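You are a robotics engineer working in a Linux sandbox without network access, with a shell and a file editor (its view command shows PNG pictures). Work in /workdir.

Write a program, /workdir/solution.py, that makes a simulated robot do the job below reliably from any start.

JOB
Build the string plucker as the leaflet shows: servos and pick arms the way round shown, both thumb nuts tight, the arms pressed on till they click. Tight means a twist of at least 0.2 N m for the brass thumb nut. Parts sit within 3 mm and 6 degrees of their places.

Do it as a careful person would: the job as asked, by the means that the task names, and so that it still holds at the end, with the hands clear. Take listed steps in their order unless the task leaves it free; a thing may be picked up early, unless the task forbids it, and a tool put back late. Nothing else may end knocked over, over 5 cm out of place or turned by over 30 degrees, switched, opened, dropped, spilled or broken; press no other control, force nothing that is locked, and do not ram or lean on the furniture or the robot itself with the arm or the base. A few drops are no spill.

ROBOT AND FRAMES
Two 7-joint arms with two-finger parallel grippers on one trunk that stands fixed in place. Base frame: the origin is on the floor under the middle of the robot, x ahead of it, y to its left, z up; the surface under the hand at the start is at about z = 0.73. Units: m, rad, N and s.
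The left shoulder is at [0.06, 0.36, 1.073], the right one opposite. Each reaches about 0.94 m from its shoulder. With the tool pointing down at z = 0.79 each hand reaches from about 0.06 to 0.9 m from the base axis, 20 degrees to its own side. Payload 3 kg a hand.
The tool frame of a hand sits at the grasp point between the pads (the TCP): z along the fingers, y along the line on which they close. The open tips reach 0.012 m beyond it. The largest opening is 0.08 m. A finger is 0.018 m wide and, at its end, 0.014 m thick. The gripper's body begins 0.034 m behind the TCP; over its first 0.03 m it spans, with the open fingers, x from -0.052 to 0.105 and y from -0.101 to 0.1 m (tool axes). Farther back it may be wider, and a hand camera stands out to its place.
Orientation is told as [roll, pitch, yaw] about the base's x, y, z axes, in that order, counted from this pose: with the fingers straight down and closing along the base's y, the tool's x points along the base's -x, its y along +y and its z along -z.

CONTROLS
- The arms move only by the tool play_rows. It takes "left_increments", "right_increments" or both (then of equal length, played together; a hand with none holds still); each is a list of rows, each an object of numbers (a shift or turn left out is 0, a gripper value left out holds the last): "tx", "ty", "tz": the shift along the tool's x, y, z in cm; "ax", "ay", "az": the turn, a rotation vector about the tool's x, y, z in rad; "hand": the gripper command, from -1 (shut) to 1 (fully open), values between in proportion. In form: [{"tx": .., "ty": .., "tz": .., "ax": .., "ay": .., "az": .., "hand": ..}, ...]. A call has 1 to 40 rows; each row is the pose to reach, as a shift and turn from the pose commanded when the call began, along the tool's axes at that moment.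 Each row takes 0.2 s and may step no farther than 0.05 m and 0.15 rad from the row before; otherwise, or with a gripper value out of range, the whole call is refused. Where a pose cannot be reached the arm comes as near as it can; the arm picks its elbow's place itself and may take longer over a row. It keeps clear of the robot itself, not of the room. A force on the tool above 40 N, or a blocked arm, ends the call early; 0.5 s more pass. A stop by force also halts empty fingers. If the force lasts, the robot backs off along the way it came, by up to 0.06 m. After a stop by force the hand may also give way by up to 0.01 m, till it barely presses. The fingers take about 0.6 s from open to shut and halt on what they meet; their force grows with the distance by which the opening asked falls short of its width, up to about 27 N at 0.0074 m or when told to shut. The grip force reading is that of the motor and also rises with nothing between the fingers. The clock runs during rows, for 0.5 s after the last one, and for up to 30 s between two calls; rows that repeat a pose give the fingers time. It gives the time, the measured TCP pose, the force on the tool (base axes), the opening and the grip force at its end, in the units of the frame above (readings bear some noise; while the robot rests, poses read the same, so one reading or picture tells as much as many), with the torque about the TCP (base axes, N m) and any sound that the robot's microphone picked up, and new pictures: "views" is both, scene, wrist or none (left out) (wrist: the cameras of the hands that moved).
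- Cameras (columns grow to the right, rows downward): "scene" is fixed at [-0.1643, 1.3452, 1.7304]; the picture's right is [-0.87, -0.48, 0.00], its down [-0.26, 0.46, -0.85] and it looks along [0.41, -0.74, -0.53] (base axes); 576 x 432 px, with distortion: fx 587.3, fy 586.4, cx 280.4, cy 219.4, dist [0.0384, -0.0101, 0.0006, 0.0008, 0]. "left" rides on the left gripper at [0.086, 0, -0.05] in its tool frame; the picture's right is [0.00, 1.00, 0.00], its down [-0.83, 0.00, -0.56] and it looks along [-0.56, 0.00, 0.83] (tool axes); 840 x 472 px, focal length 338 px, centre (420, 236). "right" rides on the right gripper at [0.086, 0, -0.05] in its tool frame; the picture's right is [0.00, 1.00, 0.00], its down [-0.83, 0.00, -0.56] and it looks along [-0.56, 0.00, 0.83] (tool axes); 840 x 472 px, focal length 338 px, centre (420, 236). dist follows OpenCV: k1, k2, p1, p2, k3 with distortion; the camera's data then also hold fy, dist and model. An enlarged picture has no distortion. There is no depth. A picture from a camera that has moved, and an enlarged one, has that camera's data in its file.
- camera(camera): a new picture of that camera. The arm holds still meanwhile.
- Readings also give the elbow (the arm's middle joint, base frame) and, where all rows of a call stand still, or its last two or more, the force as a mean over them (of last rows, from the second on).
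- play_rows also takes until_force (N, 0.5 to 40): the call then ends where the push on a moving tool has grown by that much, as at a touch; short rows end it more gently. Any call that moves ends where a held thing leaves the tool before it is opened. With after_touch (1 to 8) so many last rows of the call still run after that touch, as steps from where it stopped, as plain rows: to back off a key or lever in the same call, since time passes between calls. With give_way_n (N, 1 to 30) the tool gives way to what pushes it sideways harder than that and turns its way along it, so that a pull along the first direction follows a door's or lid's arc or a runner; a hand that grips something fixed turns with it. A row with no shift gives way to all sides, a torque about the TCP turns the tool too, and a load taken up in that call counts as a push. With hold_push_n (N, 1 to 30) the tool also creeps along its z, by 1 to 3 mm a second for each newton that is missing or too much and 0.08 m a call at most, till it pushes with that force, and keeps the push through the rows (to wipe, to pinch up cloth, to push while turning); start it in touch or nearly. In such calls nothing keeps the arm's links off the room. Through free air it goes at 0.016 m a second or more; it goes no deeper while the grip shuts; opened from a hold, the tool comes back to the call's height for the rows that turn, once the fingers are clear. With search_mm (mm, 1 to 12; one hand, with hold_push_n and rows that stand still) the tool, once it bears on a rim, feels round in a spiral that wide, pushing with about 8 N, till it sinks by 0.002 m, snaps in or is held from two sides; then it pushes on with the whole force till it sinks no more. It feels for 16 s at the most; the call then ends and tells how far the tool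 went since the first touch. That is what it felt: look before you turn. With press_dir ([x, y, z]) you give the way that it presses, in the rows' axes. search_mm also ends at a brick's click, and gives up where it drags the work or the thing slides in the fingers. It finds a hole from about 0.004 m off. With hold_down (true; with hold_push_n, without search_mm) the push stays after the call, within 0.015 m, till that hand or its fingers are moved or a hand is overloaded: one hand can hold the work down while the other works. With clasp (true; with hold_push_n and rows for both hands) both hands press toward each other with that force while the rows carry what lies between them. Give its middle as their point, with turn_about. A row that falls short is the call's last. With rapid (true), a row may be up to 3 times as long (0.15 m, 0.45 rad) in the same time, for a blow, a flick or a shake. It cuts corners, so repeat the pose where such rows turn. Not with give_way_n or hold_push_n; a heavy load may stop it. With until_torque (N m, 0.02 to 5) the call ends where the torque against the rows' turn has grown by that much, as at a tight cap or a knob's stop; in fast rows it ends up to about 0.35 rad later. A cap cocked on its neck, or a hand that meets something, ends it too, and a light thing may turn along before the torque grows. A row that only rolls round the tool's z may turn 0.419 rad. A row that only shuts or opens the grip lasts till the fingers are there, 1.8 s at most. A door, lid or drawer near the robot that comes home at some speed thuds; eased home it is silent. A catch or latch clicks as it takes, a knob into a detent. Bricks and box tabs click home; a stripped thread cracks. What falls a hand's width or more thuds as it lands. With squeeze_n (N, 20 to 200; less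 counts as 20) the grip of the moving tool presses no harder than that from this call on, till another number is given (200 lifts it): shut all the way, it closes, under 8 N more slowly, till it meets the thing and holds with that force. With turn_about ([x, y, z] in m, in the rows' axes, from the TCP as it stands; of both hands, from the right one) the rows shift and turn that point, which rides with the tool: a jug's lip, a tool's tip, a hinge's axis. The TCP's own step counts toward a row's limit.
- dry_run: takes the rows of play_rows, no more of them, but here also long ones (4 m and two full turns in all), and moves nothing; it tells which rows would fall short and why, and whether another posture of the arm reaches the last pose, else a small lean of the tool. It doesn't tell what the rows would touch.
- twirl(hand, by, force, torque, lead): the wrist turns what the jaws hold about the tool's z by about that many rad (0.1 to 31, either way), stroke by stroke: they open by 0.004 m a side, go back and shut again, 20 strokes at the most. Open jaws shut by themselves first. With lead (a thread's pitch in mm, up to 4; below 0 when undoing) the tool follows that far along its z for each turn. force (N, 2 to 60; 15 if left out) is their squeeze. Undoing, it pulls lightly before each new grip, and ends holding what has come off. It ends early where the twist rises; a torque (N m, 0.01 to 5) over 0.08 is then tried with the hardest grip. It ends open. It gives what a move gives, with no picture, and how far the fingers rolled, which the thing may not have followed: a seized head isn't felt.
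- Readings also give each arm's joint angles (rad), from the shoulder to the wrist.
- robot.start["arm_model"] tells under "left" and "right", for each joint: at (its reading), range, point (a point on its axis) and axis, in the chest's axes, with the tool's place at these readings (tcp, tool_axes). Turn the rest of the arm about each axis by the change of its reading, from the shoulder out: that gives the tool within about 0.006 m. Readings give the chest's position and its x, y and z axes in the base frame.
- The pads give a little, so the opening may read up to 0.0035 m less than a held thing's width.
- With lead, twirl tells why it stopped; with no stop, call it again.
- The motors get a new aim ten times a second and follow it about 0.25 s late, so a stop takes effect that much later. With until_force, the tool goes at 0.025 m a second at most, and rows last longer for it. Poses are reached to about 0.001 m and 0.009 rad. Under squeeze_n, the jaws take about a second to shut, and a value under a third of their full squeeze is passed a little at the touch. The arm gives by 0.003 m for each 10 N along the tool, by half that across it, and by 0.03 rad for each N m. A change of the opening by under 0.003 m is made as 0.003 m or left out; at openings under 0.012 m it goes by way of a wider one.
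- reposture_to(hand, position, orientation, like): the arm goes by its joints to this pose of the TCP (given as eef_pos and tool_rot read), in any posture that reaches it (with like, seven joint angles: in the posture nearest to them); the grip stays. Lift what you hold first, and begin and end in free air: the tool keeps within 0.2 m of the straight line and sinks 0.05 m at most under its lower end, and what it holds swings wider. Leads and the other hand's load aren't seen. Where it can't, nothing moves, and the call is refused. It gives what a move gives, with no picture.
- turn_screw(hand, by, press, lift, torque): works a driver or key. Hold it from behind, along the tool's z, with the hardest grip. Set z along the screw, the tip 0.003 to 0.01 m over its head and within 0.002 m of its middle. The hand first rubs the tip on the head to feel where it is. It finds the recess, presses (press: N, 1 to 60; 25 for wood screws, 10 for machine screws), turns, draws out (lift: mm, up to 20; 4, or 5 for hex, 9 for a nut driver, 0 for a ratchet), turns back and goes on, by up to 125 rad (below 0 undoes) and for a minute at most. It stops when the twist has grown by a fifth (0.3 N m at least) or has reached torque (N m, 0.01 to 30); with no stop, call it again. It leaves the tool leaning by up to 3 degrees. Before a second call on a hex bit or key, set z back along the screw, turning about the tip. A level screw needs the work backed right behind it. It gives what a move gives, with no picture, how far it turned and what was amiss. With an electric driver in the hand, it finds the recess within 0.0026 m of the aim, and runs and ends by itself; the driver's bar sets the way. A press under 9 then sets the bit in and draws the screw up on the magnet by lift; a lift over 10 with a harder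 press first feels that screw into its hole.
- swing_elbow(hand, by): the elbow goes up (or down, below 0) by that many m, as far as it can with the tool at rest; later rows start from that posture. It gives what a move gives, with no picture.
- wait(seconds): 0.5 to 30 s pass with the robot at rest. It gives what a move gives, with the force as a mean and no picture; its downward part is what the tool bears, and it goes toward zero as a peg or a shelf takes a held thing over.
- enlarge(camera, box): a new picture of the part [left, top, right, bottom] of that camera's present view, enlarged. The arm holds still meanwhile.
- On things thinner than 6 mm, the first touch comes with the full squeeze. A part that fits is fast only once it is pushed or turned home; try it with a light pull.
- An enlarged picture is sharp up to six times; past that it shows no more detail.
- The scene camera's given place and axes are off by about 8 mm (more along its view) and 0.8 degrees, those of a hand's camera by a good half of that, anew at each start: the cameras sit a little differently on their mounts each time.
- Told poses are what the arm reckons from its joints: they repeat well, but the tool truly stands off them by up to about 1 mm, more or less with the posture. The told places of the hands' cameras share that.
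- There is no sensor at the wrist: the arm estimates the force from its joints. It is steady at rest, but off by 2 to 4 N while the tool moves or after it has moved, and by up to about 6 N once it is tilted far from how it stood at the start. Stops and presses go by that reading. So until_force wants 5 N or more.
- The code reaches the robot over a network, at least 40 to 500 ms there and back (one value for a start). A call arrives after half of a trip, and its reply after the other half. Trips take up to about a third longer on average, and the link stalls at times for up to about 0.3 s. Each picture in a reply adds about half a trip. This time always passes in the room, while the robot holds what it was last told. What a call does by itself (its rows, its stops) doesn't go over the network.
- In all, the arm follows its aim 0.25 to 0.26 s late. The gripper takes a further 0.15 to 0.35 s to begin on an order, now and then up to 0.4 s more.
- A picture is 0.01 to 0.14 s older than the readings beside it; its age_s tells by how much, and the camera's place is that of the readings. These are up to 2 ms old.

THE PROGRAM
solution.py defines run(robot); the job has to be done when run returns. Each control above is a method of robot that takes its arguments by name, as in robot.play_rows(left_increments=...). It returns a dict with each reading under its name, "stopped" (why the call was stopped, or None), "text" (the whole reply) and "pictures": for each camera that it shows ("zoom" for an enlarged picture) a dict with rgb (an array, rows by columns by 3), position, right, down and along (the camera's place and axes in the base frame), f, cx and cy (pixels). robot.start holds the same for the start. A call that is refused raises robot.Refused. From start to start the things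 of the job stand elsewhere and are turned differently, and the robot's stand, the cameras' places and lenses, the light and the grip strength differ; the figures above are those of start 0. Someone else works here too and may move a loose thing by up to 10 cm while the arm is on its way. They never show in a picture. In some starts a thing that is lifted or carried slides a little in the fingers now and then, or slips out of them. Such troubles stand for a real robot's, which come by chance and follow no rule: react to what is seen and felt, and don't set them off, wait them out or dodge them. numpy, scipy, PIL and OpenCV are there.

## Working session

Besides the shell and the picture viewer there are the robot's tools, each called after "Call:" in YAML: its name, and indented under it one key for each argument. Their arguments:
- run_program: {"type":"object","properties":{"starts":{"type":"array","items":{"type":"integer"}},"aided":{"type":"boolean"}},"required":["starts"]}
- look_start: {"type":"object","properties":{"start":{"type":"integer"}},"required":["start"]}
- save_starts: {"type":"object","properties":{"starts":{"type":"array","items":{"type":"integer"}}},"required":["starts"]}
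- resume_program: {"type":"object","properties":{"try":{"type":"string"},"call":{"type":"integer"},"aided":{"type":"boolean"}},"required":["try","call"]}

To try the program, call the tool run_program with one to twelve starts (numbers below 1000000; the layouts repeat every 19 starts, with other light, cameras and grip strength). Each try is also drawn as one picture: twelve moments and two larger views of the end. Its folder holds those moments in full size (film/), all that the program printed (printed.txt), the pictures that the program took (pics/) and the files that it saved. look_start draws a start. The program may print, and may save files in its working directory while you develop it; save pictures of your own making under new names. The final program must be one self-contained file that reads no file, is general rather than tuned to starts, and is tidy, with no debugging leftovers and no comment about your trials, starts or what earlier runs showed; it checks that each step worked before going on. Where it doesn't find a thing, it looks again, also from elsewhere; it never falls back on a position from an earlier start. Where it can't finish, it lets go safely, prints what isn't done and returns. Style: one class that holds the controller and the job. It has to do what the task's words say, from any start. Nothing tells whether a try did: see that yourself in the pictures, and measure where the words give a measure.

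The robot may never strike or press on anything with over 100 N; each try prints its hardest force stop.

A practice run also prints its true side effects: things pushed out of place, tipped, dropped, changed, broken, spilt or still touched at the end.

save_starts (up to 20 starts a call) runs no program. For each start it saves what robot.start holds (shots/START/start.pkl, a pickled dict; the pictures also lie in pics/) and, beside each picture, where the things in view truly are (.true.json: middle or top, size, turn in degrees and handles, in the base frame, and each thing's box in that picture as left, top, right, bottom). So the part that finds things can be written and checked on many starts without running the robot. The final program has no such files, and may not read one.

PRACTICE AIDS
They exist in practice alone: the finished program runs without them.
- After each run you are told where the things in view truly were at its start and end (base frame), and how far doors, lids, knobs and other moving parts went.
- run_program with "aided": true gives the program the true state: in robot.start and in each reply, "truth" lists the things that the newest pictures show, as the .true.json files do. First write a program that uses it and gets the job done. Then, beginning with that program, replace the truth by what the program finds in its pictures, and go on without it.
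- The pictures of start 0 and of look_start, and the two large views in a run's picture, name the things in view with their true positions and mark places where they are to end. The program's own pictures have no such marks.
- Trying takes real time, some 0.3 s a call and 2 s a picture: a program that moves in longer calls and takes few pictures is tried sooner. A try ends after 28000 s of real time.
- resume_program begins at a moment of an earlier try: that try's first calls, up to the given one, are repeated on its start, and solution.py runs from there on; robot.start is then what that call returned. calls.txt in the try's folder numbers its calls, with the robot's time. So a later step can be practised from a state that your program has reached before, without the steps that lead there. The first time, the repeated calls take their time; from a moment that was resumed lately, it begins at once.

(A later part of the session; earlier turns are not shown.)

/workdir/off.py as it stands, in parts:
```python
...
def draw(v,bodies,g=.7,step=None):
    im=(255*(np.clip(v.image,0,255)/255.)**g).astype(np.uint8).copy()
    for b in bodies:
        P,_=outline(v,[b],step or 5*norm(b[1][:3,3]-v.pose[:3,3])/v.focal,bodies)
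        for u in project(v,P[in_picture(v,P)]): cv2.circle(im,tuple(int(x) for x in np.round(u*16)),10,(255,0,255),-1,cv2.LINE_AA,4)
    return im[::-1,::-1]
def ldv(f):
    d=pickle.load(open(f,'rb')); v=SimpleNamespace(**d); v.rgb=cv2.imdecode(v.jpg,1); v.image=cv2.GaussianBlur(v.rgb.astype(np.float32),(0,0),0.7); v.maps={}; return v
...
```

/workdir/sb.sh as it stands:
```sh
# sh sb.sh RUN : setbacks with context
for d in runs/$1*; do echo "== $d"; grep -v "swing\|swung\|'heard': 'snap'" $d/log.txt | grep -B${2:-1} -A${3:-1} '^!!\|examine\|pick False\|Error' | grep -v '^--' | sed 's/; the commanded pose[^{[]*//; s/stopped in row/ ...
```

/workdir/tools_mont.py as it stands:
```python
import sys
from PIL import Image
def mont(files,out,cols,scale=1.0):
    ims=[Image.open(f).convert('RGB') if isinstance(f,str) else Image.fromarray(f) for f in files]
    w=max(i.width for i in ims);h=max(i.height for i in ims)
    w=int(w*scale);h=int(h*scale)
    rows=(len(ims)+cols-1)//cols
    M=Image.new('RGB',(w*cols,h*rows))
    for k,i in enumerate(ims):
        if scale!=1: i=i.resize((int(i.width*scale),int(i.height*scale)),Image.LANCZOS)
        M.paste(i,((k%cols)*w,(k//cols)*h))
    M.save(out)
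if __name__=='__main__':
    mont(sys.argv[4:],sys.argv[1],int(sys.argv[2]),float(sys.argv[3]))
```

Call:
run_program:
  starts: [304,310,311,312,313,314,315,316,317,318]

```text
start 304: the program ran to its end; ended at 1689 s after 646 calls; force stops 0; side effects: none; picture: runs/040_start304/film.png
truly, at the start (base frame, m): plucker frame middle [0.645, 0.105, 0.753], turned -83.0 degrees; clamp plate middle [0.775, 0.11, 0.737], turned -90.0 degrees; mini servo middle [0.516, 0.178, 0.749], turned -1.0 degrees; mini servo middle [0.511, 0.398, 0.749], turned 42.0 degrees; mini servo middle [0.439, 0.143, 0.749], turned 69.0 degrees; mini servo middle [0.782, 0.307, 0.749], turned -139.0 degrees; mini servo middle [0.6, 0.351, 0.749], turned 83.0 degrees; mini servo middle [0.678, 0.441, 0.749], turned 127.0 degrees; pick arm middle [0.529, -0.128, 0.743], turned 66.0 degrees; pick arm middle [0.704, -0.117, 0.743], turned 108.0 degrees; pick arm middle [0.61, -0.109, 0.743], turned -137.0 degrees; pick arm middle [0.795, -0.077, 0.743], turned 65.0 degrees; pick arm middle [0.44, 0.074, 0.743], turned 98.0 degrees; pick arm middle [0.781, -0.21, 0.743], turned -73.0 degrees; brass thumb nut middle [0.507, 0.082, 0.737], turned 149.0 degrees; brass thumb nut middle [0.67, -0.273, 0.737], turned -21.0 degrees
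truly, at the end (base frame, m): plucker frame middle [0.643, 0.104, 0.753], turned -84.0 degrees; clamp plate middle [0.645, 0.105, 0.764], turned -84.0 degrees; mini servo middle [0.642, 0.185, 0.758], turned -84.0 degrees; mini servo middle [0.66, 0.12, 0.758], turned -84.0 degrees; mini servo middle [0.629, 0.117, 0.758], turned -84.0 degrees; mini servo middle [0.647, 0.052, 0.758], turned -84.0 degrees; mini servo middle [0.611, 0.182, 0.758], turned -84.0 degrees; mini servo middle [0.678, 0.056, 0.758], turned -84.0 degrees; pick arm middle [0.649, 0.032, 0.785], turned -84.0 degrees; pick arm middle [0.631, 0.097, 0.785], turned -83.0 degrees; pick arm middle [0.614, 0.162, 0.785], turned -84.0 degrees; pick arm middle [0.68, 0.036, 0.785], turned -84.0 degrees; pick arm middle [0.663, 0.1, 0.785], turned -83.0 degrees; pick arm middle [0.645, 0.165, 0.785], turned -84.0 degrees; brass thumb nut middle [0.632, 0.23, 0.769], turned 80.0 degrees; brass thumb nut middle [0.66, -0.021, 0.769], turned 134.0 degrees
The plucker is built.

start 310: the program ran to its end; ended at 1432 s after 616 calls; force stops 0; side effects: none; picture: runs/040_start310/film.png
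truly, at the start (base frame, m): plucker frame middle [0.521, -0.033, 0.753], turned -34.0 degrees; clamp plate middle [0.763, -0.05, 0.737], turned -96.0 degrees; mini servo middle [0.787, 0.138, 0.749], turned 119.0 degrees; mini servo middle [0.657, 0.142, 0.749], turned -145.0 degrees; mini servo middle [0.868, 0.226, 0.749], turned 76.0 degrees; mini servo middle [0.696, 0.217, 0.749], turned 173.0 degrees; mini servo middle [0.514, 0.203, 0.749], turned -160.0 degrees; mini servo middle [0.418, 0.204, 0.749], turned 127.0 degrees; pick arm middle [0.691, -0.238, 0.743], turned 43.0 degrees; pick arm middle [0.611, -0.188, 0.743], turned 21.0 degrees; pick arm middle [0.454, -0.345, 0.743], turned -156.0 degrees; pick arm middle [0.49, -0.211, 0.743], turned 74.0 degrees; pick arm middle [0.54, -0.367, 0.743], turned 66.0 degrees; pick arm middle [0.739, -0.315, 0.743], turned 85.0 degrees; brass thumb nut middle [0.627, 0.196, 0.737], turned 139.0 degrees; brass thumb nut middle [0.632, -0.381, 0.737], turned 6.0 degrees
truly, at the end (base frame, m): plucker frame middle [0.518, -0.031, 0.753], turned -34.0 degrees; clamp plate middle [0.519, -0.03, 0.764], turned -34.0 degrees; mini servo middle [0.456, 0.02, 0.758], turned -34.0 degrees; mini servo middle [0.5, -0.034, 0.758], turned -34.0 degrees; mini servo middle [0.56, -0.062, 0.758], turned -34.0 degrees; mini servo middle [0.439, -0.006, 0.758], turned -34.0 degrees; mini servo middle [0.578, -0.036, 0.758], turned -34.0 degrees; mini servo middle [0.517, -0.008, 0.758], turned -34.0 degrees; pick arm middle [0.455, -0.017, 0.785], turned -34.0 degrees; pick arm middle [0.516, -0.046, 0.785], turned -34.0 degrees; pick arm middle [0.577, -0.074, 0.785], turned -34.0 degrees; pick arm middle [0.473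, 0.009, 0.785], turned -34.0 degrees; pick arm middle [0.594, -0.048, 0.785], turned -33.0 degrees; pick arm middle [0.534, -0.019, 0.785], turned -34.0 degrees; brass thumb nut middle [0.415, 0.042, 0.769], turned -54.0 degrees; brass thumb nut middle [0.624, -0.099, 0.769], turned 47.0 degrees
The plucker is built.

start 311: the program ran to its end; ended at 1502 s after 644 calls; force stops 0; side effects: none; picture: runs/040_start311/film.png
truly, at the start (base frame, m): plucker frame middle [0.496, 0.098, 0.753], turned -168.0 degrees; clamp plate middle [0.742, 0.094, 0.737], turned -90.0 degrees; mini servo middle [0.635, 0.22, 0.749], turned 14.0 degrees; mini servo middle [0.627, 0.32, 0.749], turned 145.0 degrees; mini servo middle [0.454, 0.286, 0.749], turned 144.0 degrees; mini servo middle [0.512, 0.356, 0.749], turned -175.0 degrees; mini servo middle [0.797, 0.332, 0.749], turned 4.0 degrees; mini servo middle [0.683, 0.474, 0.749], turned 140.0 degrees; pick arm middle [0.656, -0.162, 0.743], turned 14.0 degrees; pick arm middle [0.579, -0.314, 0.743], turned 84.0 degrees; pick arm middle [0.627, -0.099, 0.743], turned -22.0 degrees; pick arm middle [0.587, -0.217, 0.743], turned 57.0 degrees; pick arm middle [0.604, -0.044, 0.743], turned 154.0 degrees; pick arm middle [0.743, -0.136, 0.743], turned 91.0 degrees; brass thumb nut middle [0.594, 0.268, 0.737], turned 98.0 degrees; brass thumb nut middle [0.699, -0.21, 0.737], turned -103.0 degrees
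truly, at the end (base frame, m): plucker frame middle [0.496, 0.1, 0.753], turned -168.0 degrees; clamp plate middle [0.497, 0.098, 0.764], turned -168.0 degrees; mini servo middle [0.445, 0.092, 0.758], turned -168.0 degrees; mini servo middle [0.451, 0.061, 0.758], turned -169.0 degrees; mini servo middle [0.576, 0.108, 0.758], turned -168.0 degrees; mini servo middle [0.514, 0.085, 0.758], turned -168.0 degrees; mini servo middle [0.507, 0.115, 0.758], turned -168.0 degrees; mini servo middle [0.57, 0.139, 0.758], turned -168.0 degrees; pick arm middle [0.425, 0.088, 0.785], turned -169.0 degrees; pick arm middle [0.488, 0.111, 0.785], turned -169.0 degrees; pick arm middle [0.55, 0.135, 0.785], turned -169.0 degrees; pick arm middle [0.494, 0.081, 0.785], turned -169.0 degrees; pick arm middle [0.556, 0.104, 0.785], turned -168.0 degrees; pick arm middle [0.431, 0.057, 0.785], turned -169.0 degrees; brass thumb nut middle [0.62, 0.122, 0.769], turned -105.0 degrees; brass thumb nut middle [0.373, 0.071, 0.769], turned -129.0 degrees
The plucker is built.

start 312: the program ran to its end; ended at 1650 s after 643 calls; force stops 0; side effects: none; picture: runs/040_start312/film.png
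truly, at the start (base frame, m): plucker frame middle [0.654, -0.081, 0.753], turned -89.0 degrees; clamp plate middle [0.775, -0.09, 0.737], turned -90.0 degrees; mini servo middle [0.526, -0.156, 0.749], turned -25.0 degrees; mini servo middle [0.417, -0.049, 0.749], turned -108.0 degrees; mini servo middle [0.605, 0.121, 0.749], turned -48.0 degrees; mini servo middle [0.536, 0.013, 0.749], turned 102.0 degrees; mini servo middle [0.81, 0.18, 0.749], turned 19.0 degrees; mini servo middle [0.748, 0.158, 0.749], turned -8.0 degrees; pick arm middle [0.555, -0.08, 0.743], turned 83.0 degrees; pick arm middle [0.493, -0.293, 0.743], turned -135.0 degrees; pick arm middle [0.633, -0.287, 0.743], turned -160.0 degrees; pick arm middle [0.563, -0.362, 0.743], turned -24.0 degrees; pick arm middle [0.77, -0.389, 0.743], turned 170.0 degrees; pick arm middle [0.663, -0.503, 0.743], turned 140.0 degrees; brass thumb nut middle [0.684, 0.118, 0.737], turned -151.0 degrees; brass thumb nut middle [0.553, -0.437, 0.737], turned -83.0 degrees
truly, at the end (base frame, m): plucker frame middle [0.654, -0.08, 0.753], turned -89.0 degrees; clamp plate middle [0.656, -0.08, 0.764], turned -89.0 degrees; mini servo middle [0.684, -0.131, 0.758], turned -89.0 degrees; mini servo middle [0.672, -0.066, 0.758], turned -89.0 degrees; mini servo middle [0.629, 0.0, 0.758], turned -89.0 degrees; mini servo middle [0.661, 0.001, 0.758], turned -89.0 degrees; mini servo middle [0.652, -0.131, 0.758], turned -89.0 degrees; mini servo middle [0.641, -0.066, 0.758], turned -89.0 degrees; pick arm middle [0.653, -0.152, 0.785], turned -89.0 degrees; pick arm middle [0.63, -0.02, 0.785], turned -90.0 degrees; pick arm middle [0.641, -0.086, 0.785], turned -89.0 degrees; pick arm middle [0.684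, -0.151, 0.785], turned -89.0 degrees; pick arm middle [0.673, -0.086, 0.785], turned -89.0 degrees; pick arm middle [0.661, -0.02, 0.785], turned -90.0 degrees; brass thumb nut middle [0.655, 0.046, 0.769], turned 84.0 degrees; brass thumb nut middle [0.659, -0.206, 0.769], turned -150.0 degrees
Setback: the green part does not sit right.
The plucker is built.

start 313: the program ran to its end; ended at 1540 s after 627 calls; force stops 0; side effects: none; picture: runs/040_start313/film.png
truly, at the start (base frame, m): plucker frame middle [0.758, -0.025, 0.753], turned -87.0 degrees; clamp plate middle [0.875, -0.04, 0.737], turned -90.0 degrees; mini servo middle [0.564, 0.039, 0.749], turned 82.0 degrees; mini servo middle [0.913, 0.219, 0.749], turned -124.0 degrees; mini servo middle [0.648, 0.008, 0.749], turned 6.0 degrees; mini servo middle [0.756, 0.279, 0.749], turned 122.0 degrees; mini servo middle [0.517, 0.15, 0.749], turned 136.0 degrees; mini servo middle [0.726, 0.191, 0.749], turned 155.0 degrees; pick arm middle [0.551, -0.28, 0.743], turned 163.0 degrees; pick arm middle [0.689, -0.241, 0.743], turned 34.0 degrees; pick arm middle [0.586, -0.095, 0.743], turned -123.0 degrees; pick arm middle [0.903, -0.334, 0.743], turned -24.0 degrees; pick arm middle [0.492, -0.096, 0.743], turned -123.0 degrees; pick arm middle [0.752, -0.38, 0.743], turned 52.0 degrees; brass thumb nut middle [0.664, 0.058, 0.737], turned 160.0 degrees; brass thumb nut middle [0.651, -0.033, 0.737], turned 3.0 degrees
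truly, at the end (base frame, m): plucker frame middle [0.756, -0.027, 0.753], turned -89.0 degrees; clamp plate middle [0.758, -0.026, 0.764], turned -89.0 degrees; mini servo middle [0.763, 0.053, 0.758], turned -89.0 degrees; mini servo middle [0.755, -0.078, 0.758], turned -89.0 degrees; mini servo middle [0.775, -0.012, 0.758], turned -89.0 degrees; mini servo middle [0.743, -0.013, 0.758], turned -89.0 degrees; mini servo middle [0.786, -0.078, 0.758], turned -89.0 degrees; mini servo middle [0.731, 0.053, 0.758], turned -89.0 degrees; pick arm middle [0.743, -0.033, 0.785], turned -89.0 degrees; pick arm middle [0.755, -0.099, 0.785], turned -90.0 degrees; pick arm middle [0.731, 0.033, 0.785], turned -89.0 degrees; pick arm middle [0.786, -0.099, 0.785], turned -88.0 degrees; pick arm middle [0.763, 0.033, 0.785], turned -89.0 degrees; pick arm middle [0.775, -0.033, 0.785], turned -89.0 degrees; brass thumb nut middle [0.756, 0.099, 0.769], turned -102.0 degrees; brass thumb nut middle [0.761, -0.153, 0.769], turned -26.0 degrees
The plucker is built.

start 314: the program ran to its end; ended at 1453 s after 602 calls; force stops 0; side effects: none; picture: runs/040_start314/film.png
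truly, at the start (base frame, m): plucker frame middle [0.653, -0.046, 0.753], turned -90.0 degrees; clamp plate middle [0.762, -0.074, 0.737], turned -89.0 degrees; mini servo middle [0.548, 0.07, 0.749], turned -170.0 degrees; mini servo middle [0.758, 0.119, 0.749], turned -144.0 degrees; mini servo middle [0.684, 0.176, 0.749], turned 164.0 degrees; mini servo middle [0.548, 0.246, 0.749], turned -4.0 degrees; mini servo middle [0.421, 0.168, 0.749], turned 47.0 degrees; mini servo middle [0.626, 0.226, 0.749], turned 22.0 degrees; pick arm middle [0.521, -0.373, 0.743], turned -17.0 degrees; pick arm middle [0.546, -0.091, 0.743], turned 130.0 degrees; pick arm middle [0.622, -0.225, 0.743], turned -162.0 degrees; pick arm middle [0.58, -0.362, 0.743], turned 67.0 degrees; pick arm middle [0.448, -0.253, 0.743], turned -157.0 degrees; pick arm middle [0.468, -0.139, 0.743], turned -150.0 degrees; brass thumb nut middle [0.487, 0.231, 0.737], turned 173.0 degrees; brass thumb nut middle [0.85, -0.363, 0.737], turned 74.0 degrees
truly, at the end (base frame, m): plucker frame middle [0.653, -0.045, 0.753], turned -90.0 degrees; clamp plate middle [0.655, -0.044, 0.764], turned -90.0 degrees; mini servo middle [0.682, -0.097, 0.758], turned -90.0 degrees; mini servo middle [0.651, -0.097, 0.758], turned -90.0 degrees; mini servo middle [0.672, -0.031, 0.758], turned -90.0 degrees; mini servo middle [0.64, -0.031, 0.758], turned -90.0 degrees; mini servo middle [0.63, 0.035, 0.758], turned -90.0 degrees; mini servo middle [0.662, 0.035, 0.758], turned -90.0 degrees; pick arm middle [0.63, 0.015, 0.785], turned -90.0 degrees; pick arm middle [0.651, -0.117, 0.785], turned -90.0 degrees; pick arm middle [0.64, -0.051, 0.785], turned -90.0 degrees; pick arm middle [0.682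, -0.117, 0.785], turned -91.0 degrees; pick arm middle [0.672, -0.051, 0.785], turned -91.0 degrees; pick arm middle [0.662, 0.015, 0.785], turned -91.0 degrees; brass thumb nut middle [0.657, 0.081, 0.769], turned 32.0 degrees; brass thumb nut middle [0.655, -0.171, 0.769], turned -16.0 degrees
The plucker is built.

start 315: the program ran to its end; ended at 1399 s after 613 calls; force stops 0; side effects: none; picture: runs/040_start315/film.png
truly, at the start (base frame, m): plucker frame middle [0.64, 0.013, 0.753], turned -93.0 degrees; clamp plate middle [0.773, 0.002, 0.737], turned -93.0 degrees; mini servo middle [0.544, 0.147, 0.749], turned -2.0 degrees; mini servo middle [0.442, 0.114, 0.749], turned 107.0 degrees; mini servo middle [0.72, 0.333, 0.749], turned 57.0 degrees; mini servo middle [0.48, 0.018, 0.749], turned 70.0 degrees; mini servo middle [0.572, 0.289, 0.749], turned -142.0 degrees; mini servo middle [0.738, 0.248, 0.749], turned -89.0 degrees; pick arm middle [0.77, -0.259, 0.743], turned -179.0 degrees; pick arm middle [0.534, -0.017, 0.743], turned 134.0 degrees; pick arm middle [0.728, -0.365, 0.743], turned -106.0 degrees; pick arm middle [0.586, -0.186, 0.743], turned 37.0 degrees; pick arm middle [0.358, -0.175, 0.743], turned -61.0 degrees; pick arm middle [0.551, -0.306, 0.743], turned -167.0 degrees; brass thumb nut middle [0.681, 0.262, 0.737], turned 175.0 degrees; brass thumb nut middle [0.707, -0.192, 0.737], turned -173.0 degrees
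truly, at the end (base frame, m): plucker frame middle [0.639, 0.014, 0.753], turned -94.0 degrees; clamp plate middle [0.642, 0.015, 0.764], turned -94.0 degrees; mini servo middle [0.633, -0.037, 0.758], turned -94.0 degrees; mini servo middle [0.622, 0.096, 0.758], turned -94.0 degrees; mini servo middle [0.659, 0.027, 0.758], turned -94.0 degrees; mini servo middle [0.665, -0.04, 0.758], turned -94.0 degrees; mini servo middle [0.653, 0.094, 0.758], turned -94.0 degrees; mini servo middle [0.628, 0.03, 0.758], turned -94.0 degrees; pick arm middle [0.626, 0.01, 0.785], turned -95.0 degrees; pick arm middle [0.632, -0.057, 0.785], turned -94.0 degrees; pick arm middle [0.621, 0.076, 0.785], turned -94.0 degrees; pick arm middle [0.663, -0.06, 0.785], turned -94.0 degrees; pick arm middle [0.658, 0.007, 0.785], turned -94.0 degrees; pick arm middle [0.652, 0.074, 0.785], turned -95.0 degrees; brass thumb nut middle [0.652, 0.14, 0.769], turned -142.0 degrees; brass thumb nut middle [0.633, -0.111, 0.769], turned 92.0 degrees
Setback: the plate part is not on its seat.
The plucker is built.

start 316: the program ran to its end; ended at 1664 s after 657 calls; force stops 0; side effects: none; picture: runs/040_start316/film.png
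truly, at the start (base frame, m): plucker frame middle [0.768, -0.1, 0.753], turned -89.0 degrees; clamp plate middle [0.875, -0.09, 0.737], turned -90.0 degrees; mini servo middle [0.581, -0.095, 0.749], turned -58.0 degrees; mini servo middle [0.736, 0.18, 0.749], turned -117.0 degrees; mini servo middle [0.65, 0.218, 0.749], turned -55.0 degrees; mini servo middle [0.643, 0.075, 0.749], turned -76.0 degrees; mini servo middle [0.676, -0.105, 0.749], turned 153.0 degrees; mini servo middle [0.777, 0.11, 0.749], turned -122.0 degrees; pick arm middle [0.641, -0.443, 0.743], turned -60.0 degrees; pick arm middle [0.794, -0.284, 0.743], turned -125.0 degrees; pick arm middle [0.586, -0.189, 0.743], turned -164.0 degrees; pick arm middle [0.86, -0.3, 0.743], turned -156.0 degrees; pick arm middle [0.567, -0.236, 0.743], turned 143.0 degrees; pick arm middle [0.524, -0.29, 0.743], turned 53.0 degrees; brass thumb nut middle [0.851, 0.112, 0.737], turned -7.0 degrees; brass thumb nut middle [0.719, -0.367, 0.737], turned -154.0 degrees
truly, at the end (base frame, m): plucker frame middle [0.764, -0.101, 0.753], turned -88.0 degrees; clamp plate middle [0.767, -0.101, 0.764], turned -88.0 degrees; mini servo middle [0.77, -0.021, 0.758], turned -88.0 degrees; mini servo middle [0.764, -0.153, 0.758], turned -88.0 degrees; mini servo middle [0.738, -0.022, 0.758], turned -88.0 degrees; mini servo middle [0.795, -0.152, 0.758], turned -88.0 degrees; mini servo middle [0.783, -0.087, 0.758], turned -88.0 degrees; mini servo middle [0.751, -0.087, 0.758], turned -88.0 degrees; pick arm middle [0.752, -0.108, 0.785], turned -88.0 degrees; pick arm middle [0.764, -0.173, 0.785], turned -88.0 degrees; pick arm middle [0.739, -0.042, 0.785], turned -89.0 degrees; pick arm middle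 [0.796, -0.172, 0.785], turned -88.0 degrees; pick arm middle [0.77, -0.041, 0.785], turned -88.0 degrees; pick arm middle [0.784, -0.107, 0.785], turned -87.0 degrees; brass thumb nut middle [0.763, 0.025, 0.769], turned 99.0 degrees; brass thumb nut middle [0.771, -0.227, 0.769], turned 117.0 degrees
Setback: the orange part is not on its seat.
The plucker is built.

start 317: the program ran to its end; ended at 1503 s after 620 calls; force stops 0; side effects: none; picture: runs/040_start317/film.png
truly, at the start (base frame, m): plucker frame middle [0.572, 0.062, 0.753], turned -155.0 degrees; clamp plate middle [0.823, 0.38, 0.737], turned -179.0 degrees; mini servo middle [0.601, 0.208, 0.749], turned 6.0 degrees; mini servo middle [0.613, 0.317, 0.749], turned -146.0 degrees; mini servo middle [0.806, 0.206, 0.749], turned 129.0 degrees; mini servo middle [0.838, 0.471, 0.749], turned -116.0 degrees; mini servo middle [0.596, 0.39, 0.749], turned -65.0 degrees; mini servo middle [0.481, 0.229, 0.749], turned -9.0 degrees; pick arm middle [0.835, -0.03, 0.743], turned 153.0 degrees; pick arm middle [0.876, -0.185, 0.743], turned 91.0 degrees; pick arm middle [0.682, -0.128, 0.743], turned 127.0 degrees; pick arm middle [0.624, -0.112, 0.743], turned 57.0 degrees; pick arm middle [0.657, 0.229, 0.743], turned -58.0 degrees; pick arm middle [0.761, -0.035, 0.743], turned 28.0 degrees; brass thumb nut middle [0.598, 0.458, 0.737], turned -54.0 degrees; brass thumb nut middle [0.512, -0.081, 0.737], turned 45.0 degrees
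truly, at the end (base frame, m): plucker frame middle [0.571, 0.063, 0.753], turned -155.0 degrees; clamp plate middle [0.573, 0.061, 0.764], turned -155.0 degrees; mini servo middle [0.523, 0.044, 0.758], turned -155.0 degrees; mini servo middle [0.647, 0.089, 0.758], turned -155.0 degrees; mini servo middle [0.592, 0.052, 0.758], turned -155.0 degrees; mini servo middle [0.579, 0.081, 0.758], turned -155.0 degrees; mini servo middle [0.536, 0.015, 0.758], turned -155.0 degrees; mini servo middle [0.634, 0.118, 0.758], turned -155.0 degrees; pick arm middle [0.561, 0.073, 0.785], turned -156.0 degrees; pick arm middle [0.505, 0.036, 0.785], turned -156.0 degrees; pick arm middle [0.616, 0.109, 0.785], turned -155.0 degrees; pick arm middle [0.574, 0.044, 0.785], turned -156.0 degrees; pick arm middle [0.629, 0.081, 0.785], turned -155.0 degrees; pick arm middle [0.518, 0.007, 0.785], turned -155.0 degrees; brass thumb nut middle [0.687, 0.113, 0.769], turned -11.0 degrees; brass thumb nut middle [0.458, 0.008, 0.769], turned 105.0 degrees
The plucker is built.

start 318: the program ran to its end; ended at 1519 s after 708 calls; force stops 0; side effects: none; picture: runs/040_start318/film.png
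truly, at the start (base frame, m): plucker frame middle [0.639, 0.006, 0.753], turned -95.0 degrees; clamp plate middle [0.765, -0.063, 0.737], turned -86.0 degrees; mini servo middle [0.492, 0.135, 0.749], turned -43.0 degrees; mini servo middle [0.386, 0.077, 0.749], turned 135.0 degrees; mini servo middle [0.633, 0.348, 0.749], turned 130.0 degrees; mini servo middle [0.533, -0.022, 0.749], turned -96.0 degrees; mini servo middle [0.515, 0.269, 0.749], turned 98.0 degrees; mini servo middle [0.602, 0.22, 0.749], turned -56.0 degrees; pick arm middle [0.83, -0.335, 0.743], turned 63.0 degrees; pick arm middle [0.723, -0.242, 0.743], turned -35.0 degrees; pick arm middle [0.464, -0.248, 0.743], turned -85.0 degrees; pick arm middle [0.648, -0.32, 0.743], turned 20.0 degrees; pick arm middle [0.532, -0.099, 0.743], turned -138.0 degrees; pick arm middle [0.406, -0.267, 0.743], turned -23.0 degrees; brass thumb nut middle [0.782, 0.112, 0.737], turned 97.0 degrees; brass thumb nut middle [0.721, -0.299, 0.737], turned 159.0 degrees
truly, at the end (base frame, m): plucker frame middle [0.639, 0.006, 0.753], turned -95.0 degrees; clamp plate middle [0.641, 0.006, 0.764], turned -95.0 degrees; mini servo middle [0.653, 0.085, 0.758], turned -95.0 degrees; mini servo middle [0.627, 0.021, 0.758], turned -95.0 degrees; mini servo middle [0.658, 0.019, 0.758], turned -95.0 degrees; mini servo middle [0.664, -0.048, 0.758], turned -95.0 degrees; mini servo middle [0.622, 0.088, 0.758], turned -95.0 degrees; mini servo middle [0.632, -0.045, 0.758], turned -95.0 degrees; pick arm middle [0.631, -0.065, 0.785], turned -95.0 degrees; pick arm middle [0.626, 0.001, 0.785], turned -94.0 degrees; pick arm middle [0.62, 0.068, 0.785], turned -94.0 degrees; pick arm middle [0.662,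 -0.068, 0.785], turned -95.0 degrees; pick arm middle [0.652, 0.065, 0.785], turned -94.0 degrees; pick arm middle [0.657, -0.002, 0.785], turned -95.0 degrees; brass thumb nut middle [0.652, 0.131, 0.769], turned -154.0 degrees; brass thumb nut middle [0.631, -0.12, 0.769], turned 27.0 degrees
Setback: the right hand was held up: stopped in row 9 (right hand): the held thing left the tool; the commanded pose is now the measured one.
The plucker is built.
```

```bash
cd /workdir; for r in 312 315 316; do sh sb.sh 040_start$r 9 9 | head -48; done
```

```text
== runs/040_start312
  #185 lined [-0.47  0.24 15.64 -0.11  0.03  0.31]
  #186 inserted 7.24
  #189 frame [0.77, 0.77, 0.79] [ 0.06  0.15  0.25 -0.16  0.07  0.02]
  #189 inspect [0.96] [-0.08  0.22  7.21  0.17 -1.   -0.  ] False
   run [-0.1  -0.01 -0.02  0.1  -0.09  0.15 -0.03 -0.02  0.27 -0.02  0.03  0.04  0.04 -0.07  0.01  0.08]
  #260 frame [0.6, 0.61, 0.61] [ 0.29 -0.17  0.8  -0.12 -0.31 -0.42]
  #260 inspect [0.93] [ 0.06 -0.   -0.15  1.37  0.06 -0.  ] True
   twists [0.18 0.09 0.21 0.33 0.23 0.1  0.1  0.26]
#294 t=769 8 n(553,-436,0)0.91 right cost 1.08 w 26 tilt 0 False cpu 63.79
  #297 pick False n(553,-436,0)0.50 z 729.93 False
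#297 t=778 8 n(519,-480,0)0.93 right cost 1.08 w 26 tilt 0 False cpu 64.55
  #303 pick True n(518,-480,0)0.96 z 729.91 [-0.35 -0.   -0.04  0.07  0.3  -0.14]
  #305 load [0.95, 0.95, 0.95, 0.95, 0.95] [-0.14 -0.06 -0.49  0.08  0.33 -0.14] op 24.8
  #305 frame [0.8, 0.8, 0.8] [-0.58  1.36 -0.83 -0.01  0.   -0.07]
  #308 load [0.96, 0.96, 0.96, 0.96, 0.95] [ 0.08 -0.06 -0.63  0.08  0.39 -0.14] op 24.8
  #308 frame [0.79, 0.79, 0.79] [ 0.43 -0.49  0.38 -0.33 -0.03  0.11]
  #313 lined [-0.31 -0.53 15.89 -0.31  0.07 -0.1 ]
  #314 inserted 5.99
  #317 frame [0.72, 0.73, 0.75] [-0.75  0.1  -0.83  0.57  0.02 -0.18]
  #466 pick True g(782,-390,169)0.90 z 729.57 [-0.08  0.   -0.58  0.27 -0.25  0.06]
  #468 load [0.94, 0.65, 0.55, 0.55, 0.59, 0.94, 0.94, 0.83, 0.94] [ 0.25  0.19 -0.77  0.37 -0.31 -0.55] op 13.1
  #468 frame [0.85, 0.84, 0.85] [ 0.48  0.54  1.74  1.29 -0.38 -0.04]
  #471 load [1.0, 0.76, 0.75, 0.6, 0.68, 1.0, 1.0, 1.0, 1.0] [ 0.59  0.01 -0.99  0.4  -0.01 -0.4 ] op 13.1
  #471 frame [0.85, 0.81, 0.85] [ 0.23 -0.2  -0.05  0.54  0.06 -0.04]
  #476 lined [-0.41 -0.61  5.92  0.22 -0.23 -0.43]
  #477 inserted 1.61
  #480 frame [0.72, 0.72, 0.74] [-0.23  0.19 -0.41 -0.09  0.06  0.1 ]
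  #480 inspect [0.9] [ 0.44  0.3   1.78 -0.19  0.1  -4.06] True
!! #480 mount_part the green part does not sit right op 18.1
#482 t=1300 10 g(671,-74,-92)0.90 left cost 9.01 w 14 tilt 0 False cpu 104.29
  #490 pick True g(670,-71,-84)0.70 z 773.23 [ 0.33 -0.    0.05  0.23  0.18  0.21]
  #492 load [0.7, 0.51, 0.9, 0.87, 0.63, 0.61, 0.54, 0.42, 0.54] [-1.17  0.12  0.39  1.59 -0.46 11.47] op 13.1
  #492 frame [0.84, 0.84, 0.84] [-0.87 -0.83  0.    0.39  0.42 -0.18]
  #495 load [0.98, 0.81, 0.84, 0.77, 0.62, 0.98, 0.75, 0.98, 0.82] [-0.67  0.23  0.06  2.19 -0.65 11.76] op 13.1
  #495 frame [0.83, 0.83, 0.83] [ 0.65 -0.11 -1.   -0.64 -0.07  0.12]
  #498 lined [0.22 0.13 6.57 0.4  0.23 0.05]
  #499 inserted 2.07
  #502 frame [0.78, 0.77, 0.78] [-0.31  0.02  0.11  0.31  0.03 -0.11]
== runs/040_start315
#146 t=278 6 p(772,16,-92)0.95 right cost 11.04 w 8 tilt 0 False cpu 53.94
  #153 pick True p(774,17,-92)0.94 z 731.14 [ 0.15  0.   -0.23  0.13 -0.14 -0.13]
  #155 load [0.93, 0.93, 0.93, 0.93, 0.46] [-0.07  0.03 -0.1   0.1  -0.15  0.07] op 7.3
  #155 frame [0.87, 0.87, 0.87] [-1.97  1.33  1.21 -0.3   0.07 -0.29]
  #157 load [0.93, 0.93, 0.93, 0.93, 0.36] [-0.06  0.03 -0.1   0.11 -0.15  0.11] op 7.3
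  #157 frame [0.87, 0.87, 0.87] [ 0.17 -0.19  0.01  0.04 -0.01  0.  ]
  #162 lined [ 0.01  0.19 21.63 -0.2   0.09  0.16]
  #163 inserted 11.63
  #166 frame [0.54, 0.54, 0.62] [-0.02 -0.04 -0.37 -0.32 -0.05 -0.01]
!! #166 inspect the plate part is not on its seat op 14.3
!! #166 mount_part the plate part is not on its seat op 14.3
#168 t=332 6 p(644,28,-92)0.89 right cost 7.43 w 48 tilt 0 False cpu 61.47
  #174 pick True p(644,27,-92)0.93 z 767.96 [ 0.46  0.    0.19  0.12 -0.05 -0.11]
  #176 load [0.98, 0.36, 0.98, 0.98, 0.29] [ 0.1   0.19  0.44  0.74  0.08 -0.11] op 47.3
  #176 frame [0.87, 0.86, 0.87] [ 0.26  0.12 -0.07  0.04  0.03  0.2 ]
  #178 load [0.99, 0.42, 0.99, 0.99, 0.3] [ 0.11  0.2   0.45  0.78  0.1  -0.11] op 47.3
  #178 frame [0.91, 0.91, 0.91] [ 0.29  0.27  0.26  0.08 -0.08 -0.06]
  #183 lined [-0.59 -0.11 21.02 -0.31  0.25  0.23]
  #184 inserted 0.76
  #187 frame [0.87, 0.87, 0.87] [-0.64  0.01 -0.47 -0.08  0.01  0.02]
== runs/040_start316
  #551 pick True o(597,-186,-163)0.91 z 729.45 [-0.39 -0.    0.35 -0.05 -0.13  0.15]
  #553 load [0.98, 0.55, 0.68, 0.59, 0.66, 0.98, 0.98, 0.97, 0.86] [ 0.12  0.03 -0.56 -0.19  0.03 -0.07] op 12.9
  #553 frame [0.83, 0.83, 0.83] [-0.35  0.21  0.59  0.08  0.05 -0.1 ]
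  #556 load [0.97, 0.75, 0.62, 0.62, 0.6, 0.97, 0.97, 0.97, 0.85] [ 0.2   0.01 -0.67  0.05  0.18 -0.01] op 12.9
  #556 frame [0.98, 0.97, 0.98] [-0.37 -0.09 -0.45  0.07  0.1  -0.13]
  #561 lined [-0.35  0.09  6.57 -0.22 -0.08  0.14]
   #564 play_rows None {'the right tool went since the first touch': [-0.0051, -0.0025, 0.0]}
  #564 inserted 1.88
  #568 frame [0.35, 0.74, 0.77] [ 1.69 -3.43  0.13 -0.07 -0.    1.31]
!! #568 inspect the orange part is not on its seat op 18.0
!! #568 mount_part the orange part is not on its seat op 18.0
#570 t=1479 12 o(736,-31,-104)0.93 right cost 6.46 w 14 tilt -0.2 False cpu 115.11
  #576 pick True o(736,-32,-104)0.90 z 776.61 [ 0.22  0.   -0.2   0.14  0.02 -0.06]
  #578 load [0.99, 0.58, 0.87, 0.47, 0.65, 0.99, 0.99, 0.99, 0.88] [-0.7   0.03  0.84  0.97 -0.92  0.88] op 12.9
  #578 frame [0.85, 0.85, 0.85] [ 0.13 -0.05  0.26  0.07 -0.08 -0.05]
  #581 load [1.0, 0.66, 0.59, 0.58, 0.59, 1.0, 0.99, 1.0, 0.83] [ 0.09  0.08  0.23  0.98 -0.03  0.84] op 12.9
  #581 frame [0.96, 0.96, 0.96] [-0.27 -0.41 -0.18  0.04  0.21 -0.16]
  #586 lined [ 0.31 -0.19  6.74  0.03  0.46 -0.4 ]
  #587 inserted 1.63
  #590 frame [0.82, 0.82, 0.82] [ 0.06  0.28 -0.24 -0.11 -0.12  0.11]
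```

```bash
cd /workdir && md5sum solution.py final_039.py && cat p[1-9].py | md5sum && ls runs | tail -3; for r in 304 310 311; do echo == $r; cat runs/039_start$r/printed.txt | cut -c1-120; ls runs/039_start$r/pics | grep png | sed 's/.png//' | tr '\n' ' '; echo; done
```

```text
29c8a167ff5f9c8555a42fcaf5522ddf  solution.py
68169d27759781a7bd582c48071e05b2  final_039.py
68169d27759781a7bd582c48071e05b2  -
040_start316
040_start317
040_start318
== 304
Setback: the orange part does not sit right.
The plucker is built.
000_left 000_right 000_scene 003_left 006_left 009_left 013_right 016_right 018_right 021_right 024_right 028_left 031_left 034_left 042_left 045_zoom 056_left 059_left 067_left 070_zoom 081_left 083_left 094_left 098_zoom 107_left 109_left 116_left 120_zoom 132_left 136_left 143_left 146_zoom 156_left 158_left 165_left 168_zoom 178_left 181_left 188_left 191_left 200_left 203_left 211_left 214_zoom 224_left 301_left 340_right 346_right 349_zoom 358_right 431_right 469_right 477_right 480_zoom 491_right 499_right 503_left 511_left 517_left 525_left 528_zoom 538_left 548_left 551_right 557_right 564_left 571_left 574_zoom 583_left 591_left 594_right 600_right 604_zoom 615_right 623_right 626_left 634_left 638_zoom 647_left 655_left 658_right 665_right 672_left 679_left 682_zoom 693_left 697_left 703_left 711_right 719_right 722_zoom 733_right 743_right 
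== 310
Setback: the left hand was held up: stopped in row 7 (left hand): the held thing left the tool; the commanded pose is no
The plucker is built.
000_left 000_right 000_scene 003_left 006_left 008_left 012_right 015_right 017_right 020_right 023_right 027_left 030_left 033_left 042_left 045_zoom 054_left 057_left 065_left 068_zoom 078_left 081_left 088_left 092_zoom 099_left 101_left 110_left 113_zoom 123_left 125_left 135_left 138_left 140_zoom 142_left 144_zoom 146_left 149_zoom 152_left 159_left 162_zoom 172_left 174_left 182_left 185_zoom 192_left 195_right 202_right 204_right 220_right 223_left 230_left 233_zoom 243_left 246_left 248_zoom 250_left 252_zoom 254_left 256_zoom 331_left 390_right 396_right 399_zoom 409_right 478_right 542_right 549_right 552_zoom 563_right 571_right 573_right 579_right 582_zoom 591_right 599_right 602_right 609_right 612_zoom 622_right 630_right 632_right 641_right 644_zoom 653_right 663_right 665_right 673_right 676_zoom 685_right 696_right 698_right 705_right 708_zoom 717_right 725_right 
== 311
The plucker is built.
000_left 000_right 000_scene 003_left 006_left 008_left 012_right 015_right 017_right 020_right 023_right 027_left 030_left 033_left 042_left 045_zoom 056_left 059_left 066_left 070_zoom 080_left 083_left 090_left 093_zoom 104_left 106_left 114_left 118_zoom 128_left 130_left 139_left 142_zoom 152_left 154_left 161_left 168_left 176_left 179_zoom 186_left 188_left 196_left 198_left 208_left 210_left 218_left 221_zoom 229_left 308_left 365_right 371_right 374_zoom 386_right 457_right 522_left 528_left 531_zoom 542_left 553_left 556_right 562_right 565_zoom 571_right 581_right 584_right 590_right 593_zoom 602_right 610_right 613_left 622_left 625_zoom 634_left 642_left 645_right 651_right 654_zoom 664_right 674_right 676_right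 683_right 686_zoom 695_right 703_right 
```

```bash
cd /workdir && cat sv.py ld.py; grep -n '#48[0-9]\|#49[0-2]' runs/040_start312/log.txt | cut -c1-170; grep -h 'since the first touch' runs/0{32,35,40}_*/log.txt | cut -c1-140; export OPENBLAS_NUM_THREADS=1; python st.py 040 | grep "'a')\|'frame'"
```

```text
"""python sv.py RUN n1 n2 ... [-k kinds] [-raw] -> v/a.png"""
from off import *
args=sys.argv[1:]; run=glob.glob('runs/'+args[0])[0]; kinds=None; raw='-raw' in args; scale=1.0
if '-k' in args: kinds=args[args.index('-k')+1].split(',')
if '-s' in args: scale=float(args[args.index('-s')+1])
ims=[]
for a in args[1:]:
    if not a.isdigit(): break
    v=ldv(f'{run}/v{int(a):03d}.pkl'); s=restore(v)
    im=np.ascontiguousarray(draw(v,[] if raw else [b for b in s.bodies()+s.load(v) if (kinds is None and b[0]!='leaflet' or kinds and b[0] in kinds) and in_picture(v,carry(b[1],MODELS[b[0]].cloud)).any()]))
    cv2.putText(im,a,(5,25),0,.8,(255,255,0),2); ims.append(im)
mont(ims,'v/a.png',1 if len(ims)==1 else 2 if scale>.7 else 3,scale)
"""python ld.py RUN/n ... : crops round the load, raw | tracked"""
from off import *
ims=[]
for a in sys.argv[1:]:
    r,n=a.split('/'); v=ldv(f'runs/{r}/v{int(n):03d}.pkl'); s=restore(v); ok=s.track_load(v)
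    c=project(v,carry(v.tool,np.array([0,0,8.]))); c=(np.array(v.image.shape[1::-1])-c).astype(int); h=int(v.focal*.33)
    for b in ([],s.load(v)):
        im=np.pad(draw(v,b),((400,400),(400,400),(0,0)))[400+c[1]-h:400+c[1]+h,400+c[0]-h:400+c[0]+h]; im=cv2.resize(im,(330,330)); cv2.putText(im,a[-7:]+str(ok),(5,20),0,.6,(255,255,0),2); ims.append(im)
mont(ims,'v/a.png',4,1)
127:  #480 frame [0.72, 0.72, 0.74] [-0.23  0.19 -0.41 -0.09  0.06  0.1 ]
128:  #480 inspect [0.9] [ 0.44  0.3   1.78 -0.19  0.1  -4.06] True
129:!! #480 mount_part the green part does not sit right op 18.1
130:#482 t=1300 10 g(671,-74,-92)0.90 left cost 9.01 w 14 tilt 0 False cpu 104.29
131:  #490 pick True g(670,-71,-84)0.70 z 773.23 [ 0.33 -0.    0.05  0.23  0.18  0.21]
132:  #492 load [0.7, 0.51, 0.9, 0.87, 0.63, 0.61, 0.54, 0.42, 0.54] [-1.17  0.12  0.39  1.59 -0.46 11.47] op 13.1
133:  #492 frame [0.84, 0.84, 0.84] [-0.87 -0.83  0.    0.39  0.42 -0.18]
   #220 play_rows stopped in row 4 (left hand): it sank and bears again, or is held from two sides; the commanded pose is now th {'the left 
   #485 play_rows stopped in row 4 (right hand): it sank and bears again, or is held from two sides; the commanded pose is now t {'the right
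   #560 play_rows stopped in row 4 (left hand): it sank and bears again, or is held from two sides; the commanded pose is now th {'the left 
   #594 play_rows None {'the right tool went since the first touch': [-0.0028, -0.0015, -0.0001]}
   #192 play_rows stopped in row 4 (right hand): it sank and bears again, or is held from two sides; the commanded pose is now t {'the right
   #215 play_rows stopped in row 4 (left hand): it sank and bears again, or is held from two sides; the commanded pose is now th {'the left 
   #590 play_rows stopped in row 4 (right hand): it sank and bears again, or is held from two sides; the commanded pose is now t {'the right
   #441 play_rows stopped in row 4 (right hand): it sank and bears again, or is held from two sides; the commanded pose is now t {'the right
   #578 play_rows stopped in row 4 (left hand): it sank and bears again, or is held from two sides; the commanded pose is now th {'the left 
   #158 play_rows stopped in row 4 (right hand): it sank and bears again, or is held from two sides; the commanded pose is now t {'the right
   #208 play_rows None {'the left tool went since the first touch': [-0.0021, 0.0009, -0.0015]}
   #627 play_rows stopped in row 4 (right hand): it sank and bears again, or is held from two sides; the commanded pose is now t {'the right
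   #482 play_rows stopped in row 4 (right hand): it sank and bears again, or is held from two sides; the commanded pose is now t {'the right
   #535 play_rows stopped in row 4 (right hand): it sank and bears again, or is held from two sides; the commanded pose is now t {'the right
   #593 play_rows stopped in row 4 (right hand): it sank and bears again, or is held from two sides; the commanded pose is now t {'the right
   #623 play_rows stopped in row 4 (right hand): it sank and bears again, or is held from two sides; the commanded pose is now t {'the right
   #547 play_rows stopped in row 4 (right hand): it sank and bears again, or is held from two sides; the commanded pose is now t {'the right
   #567 play_rows stopped in row 4 (left hand): it sank and bears again, or is held from two sides; the commanded pose is now th {'the left 
   #468 play_rows stopped in row 4 (right hand): it sank and bears again, or is held from two sides; the commanded pose is now t {'the right
   #499 play_rows stopped in row 4 (left hand): it sank and bears again, or is held from two sides; the commanded pose is now th {'the left 
   #564 play_rows stopped in row 4 (right hand): it sank and bears again, or is held from two sides; the commanded pose is now t {'the right
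   #490 play_rows stopped in row 4 (left hand): it sank and bears again, or is held from two sides; the commanded pose is now th {'the left 
   #521 play_rows stopped in row 4 (left hand): it sank and bears again, or is held from two sides; the commanded pose is now th {'the left 
   #555 play_rows stopped in row 4 (right hand): it sank and bears again, or is held from two sides; the commanded pose is now t {'the right
   #44 play_rows stopped in row 4 (left hand): it sank and bears again, or is held from two sides; the commanded pose is now th {'the left t
   #384 play_rows stopped in row 4 (left hand): it sank and bears again, or is held from two sides; the commanded pose is now th {'the left 
   #499 play_rows stopped in row 4 (right hand): it sank and bears again, or is held from two sides; the commanded pose is now t {'the right
   #531 play_rows stopped in row 4 (right hand): it sank and bears again, or is held from two sides; the commanded pose is now t {'the right
   #619 play_rows stopped in row 4 (right hand): it sank and bears again, or is held from two sides; the commanded pose is now t {'the right
   #84 play_rows stopped in row 4 (left hand): it sank and bears again, or is held from two sides; the commanded pose is now th {'the left t
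   #575 play_rows stopped in row 4 (right hand): it sank and bears again, or is held from two sides; the commanded pose is now t {'the right
   #683 play_rows stopped in row 4 (right hand): it sank and bears again, or is held from two sides; the commanded pose is now t {'the right
   #315 play_rows stopped in row 4 (right hand): it sank and bears again, or is held from two sides; the commanded pose is now t {'the right
   #459 play_rows stopped in row 4 (right hand): it sank and bears again, or is held from two sides; the commanded pose is now t {'the right
   #519 play_rows stopped in row 4 (right hand): it sank and bears again, or is held from two sides; the commanded pose is now t {'the right
   #551 play_rows None {'the right tool went since the first touch': [-0.001, -0.0017, -0.0038]}
   #526 play_rows stopped in row 4 (left hand): it sank and bears again, or is held from two sides; the commanded pose is now th {'the left 
   #599 play_rows stopped in row 4 (right hand): it sank and bears again, or is held from two sides; the commanded pose is now t {'the right
   #665 play_rows stopped in row 4 (right hand): it sank and bears again, or is held from two sides; the commanded pose is now t {'the right
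   #565 play_rows stopped in row 4 (right hand): it sank and bears again, or is held from two sides; the commanded pose is now t {'the right
   #485 play_rows stopped in row 4 (right hand): it sank and bears again, or is held from two sides; the commanded pose is now t {'the right
   #601 play_rows stopped in row 4 (right hand): it sank and bears again, or is held from two sides; the commanded pose is now t {'the right
   #333 play_rows stopped in row 4 (right hand): it sank and bears again, or is held from two sides; the commanded pose is now t {'the right
   #457 play_rows stopped in row 4 (right hand): it sank and bears again, or is held from two sides; the commanded pose is now t {'the right
   #533 play_rows stopped in row 4 (right hand): it sank and bears again, or is held from two sides; the commanded pose is now t {'the right
   #448 play_rows stopped in row 4 (right hand): it sank and bears again, or is held from two sides; the commanded pose is now t {'the right
   #598 play_rows stopped in row 4 (right hand): it sank and bears again, or is held from two sides; the commanded pose is now t {'the right
   #143 play_rows stopped in row 4 (left hand): it sank and bears again, or is held from two sides; the commanded pose is now th {'the left 
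   #541 play_rows stopped in row 4 (right hand): it sank and bears again, or is held from two sides; the commanded pose is now t {'the right
   #198 play_rows stopped in row 4 (left hand): it sank and bears again, or is held from two sides; the commanded pose is now th {'the left 
   #478 play_rows stopped in row 4 (left hand): it sank and bears again, or is held from two sides; the commanded pose is now th {'the left 
   #204 play_rows stopped in row 4 (left hand): it sank and bears again, or is held from two sides; the commanded pose is now th {'the left 
   #523 play_rows stopped in row 4 (right hand): it sank and bears again, or is held from two sides; the commanded pose is now t {'the right
   #539 play_rows stopped in row 4 (right hand): it sank and bears again, or is held from two sides; the commanded pose is now t {'the right
   #572 play_rows None {'the right tool went since the first touch': [-0.0004, 0.0002, -0.0022]}
   #564 play_rows None {'the right tool went since the first touch': [-0.0051, -0.0025, 0.0]}
   #606 play_rows None {'the right tool went since the first touch': [0.0, 0.0, -0.0024]}
('frame', 'a') 264 [0.67 0.72 0.76 0.84 0.93 0.98]
('frame', 'n') 80 [0.61 0.62 0.65 0.8  0.91 0.92]
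('frame', 'p') 33 [0.62 0.66 0.77 0.87 0.93 0.93]
('frame', 's') 180 [0.74 0.77 0.8  0.89 0.97 0.99]
('ins', 'a') 62 [0.38 0.47 0.77 1.63 2.24 2.55]
('insp', 'a') 121 [0.85 0.85 0.88 0.96 0.99 0.99]
('lean', 'a') 60 [0.01 0.04 0.06 0.44 1.32 2.28]
('load', 'a') 131 [0.9  0.9  0.93 0.98 1.   1.  ]
('pick', 'a') 70 [0.7  0.79 0.85 0.92 0.95 0.96]
('press', 'a') 60 [1. 1. 1. 1. 1. 1.]
('side', 'a') 121 [0.06 0.09 0.19 0.65 1.29 1.62]
('yaw', 'a') 121 [0.   0.01 0.02 0.37 0.79 4.06]
('z', 'a') 60 [-0.19 -0.15  0.05  0.83  1.68  2.37]
```

```bash
cd /workdir && export OPENBLAS_NUM_THREADS=1; python - <<'E'
from off import *
ims=[]
for r,n in (('312',471),('312',480),('312',484),('316',556),('316',568),('316',590)):
    f=f'runs/040_start{r}/v{n:03d}.pkl'
    if not glob.glob(f): f=sorted(g for g in glob.glob(f'runs/040_start{r}/v*.pkl') if g>f)[0]
    v=ldv(f); im=np.ascontiguousarray(draw(v,[],.6)[:,170:670]); cv2.putText(im,f[-12:-4],(5,25),0,.8,(255,255,0),2); ims.append(im)
mont(ims,'v/a.png',3,1)
E
python - <<'E'
import re,glob
for r in ('310','311'):
    P=sorted(int(f.split('/')[-1][:3]) for f in glob.glob(f'/workdir/runs/039_start{r}/pics/*.png'))[3:]
    print(r,[(p,p-i-1) for i,p in enumerate(P) if 120<p<235])
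E
sed -n '118,140p' runs/039_start311/calls.txt | tr '\n' ';'; echo; sed -n '150,182p' runs/039_start310/calls.txt | tr '\n' ';'
cat > solution.py <<'E'
def run(robot):
    print({k: v for k, v in robot.start.items() if 'stop' in k or k == 'time_s'})
    robot.wait(seconds=0.5)
E
```

```text
310 [(123, 97), (125, 98), (135, 107), (138, 109), (140, 110), (142, 111), (144, 112), (146, 113), (149, 115), (152, 117), (159, 123), (162, 125), (172, 134), (174, 135), (182, 142), (185, 144), (192, 150), (195, 152), (202, 158), (204, 159), (220, 174), (223, 176), (230, 182), (233, 184)]
311 [(128, 102), (130, 103), (139, 111), (142, 113), (152, 122), (154, 123), (161, 129), (168, 135), (176, 142), (179, 144), (186, 150), (188, 151), (196, 158), (198, 159), (208, 168), (210, 169), (218, 176), (221, 178), (229, 185)]
118 245.7 s play_rows;119 246.6 s play_rows;120 247.6 s play_rows;121 248.5 s play_rows;122 249.5 s play_rows;123 252.3 s play_rows;124 254.1 s play_rows;125 255.9 s play_rows;126 256.8 s play_rows;127 262.7 s play_rows;128 263.6 s play_rows;129 265.5 s play_rows;130 268.4 s play_rows;131 269.9 s play_rows;132 271.3 s play_rows;133 279.4 s play_rows;134 280.3 s play_rows;135 283.4 s play_rows;136 285.8 s play_rows;137 287.3 s play_rows;138 288.9 s play_rows;139 293.3 s play_rows;140 294.3 s play_rows;
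150 320.5 s play_rows;151 326.8 s play_rows;152 327.6 s play_rows;153 329.8 s play_rows;154 330.6 s play_rows;155 330.8 s enlarge;156 332.4 s play_rows;157 333.3 s play_rows;158 336.0 s play_rows;159 337.4 s play_rows;160 339.1 s play_rows;161 339.9 s play_rows;162 347.7 s play_rows;163 351.6 s play_rows;164 352.4 s play_rows;165 354.0 s play_rows;166 356.8 s play_rows;167 358.3 s play_rows;168 359.5 s play_rows;169 364.5 s play_rows;170 365.3 s play_rows;171 367.5 s play_rows;172 368.3 s play_rows;173 370.4 s play_rows;174 371.2 s play_rows;175 372.1 s play_rows;176 372.9 s play_rows;177 373.7 s play_rows;178 375.8 s play_rows;179 384.1 s play_rows;180 385.5 s play_rows;181 393.7 s play_rows;182 395.0 s play_rows;
```

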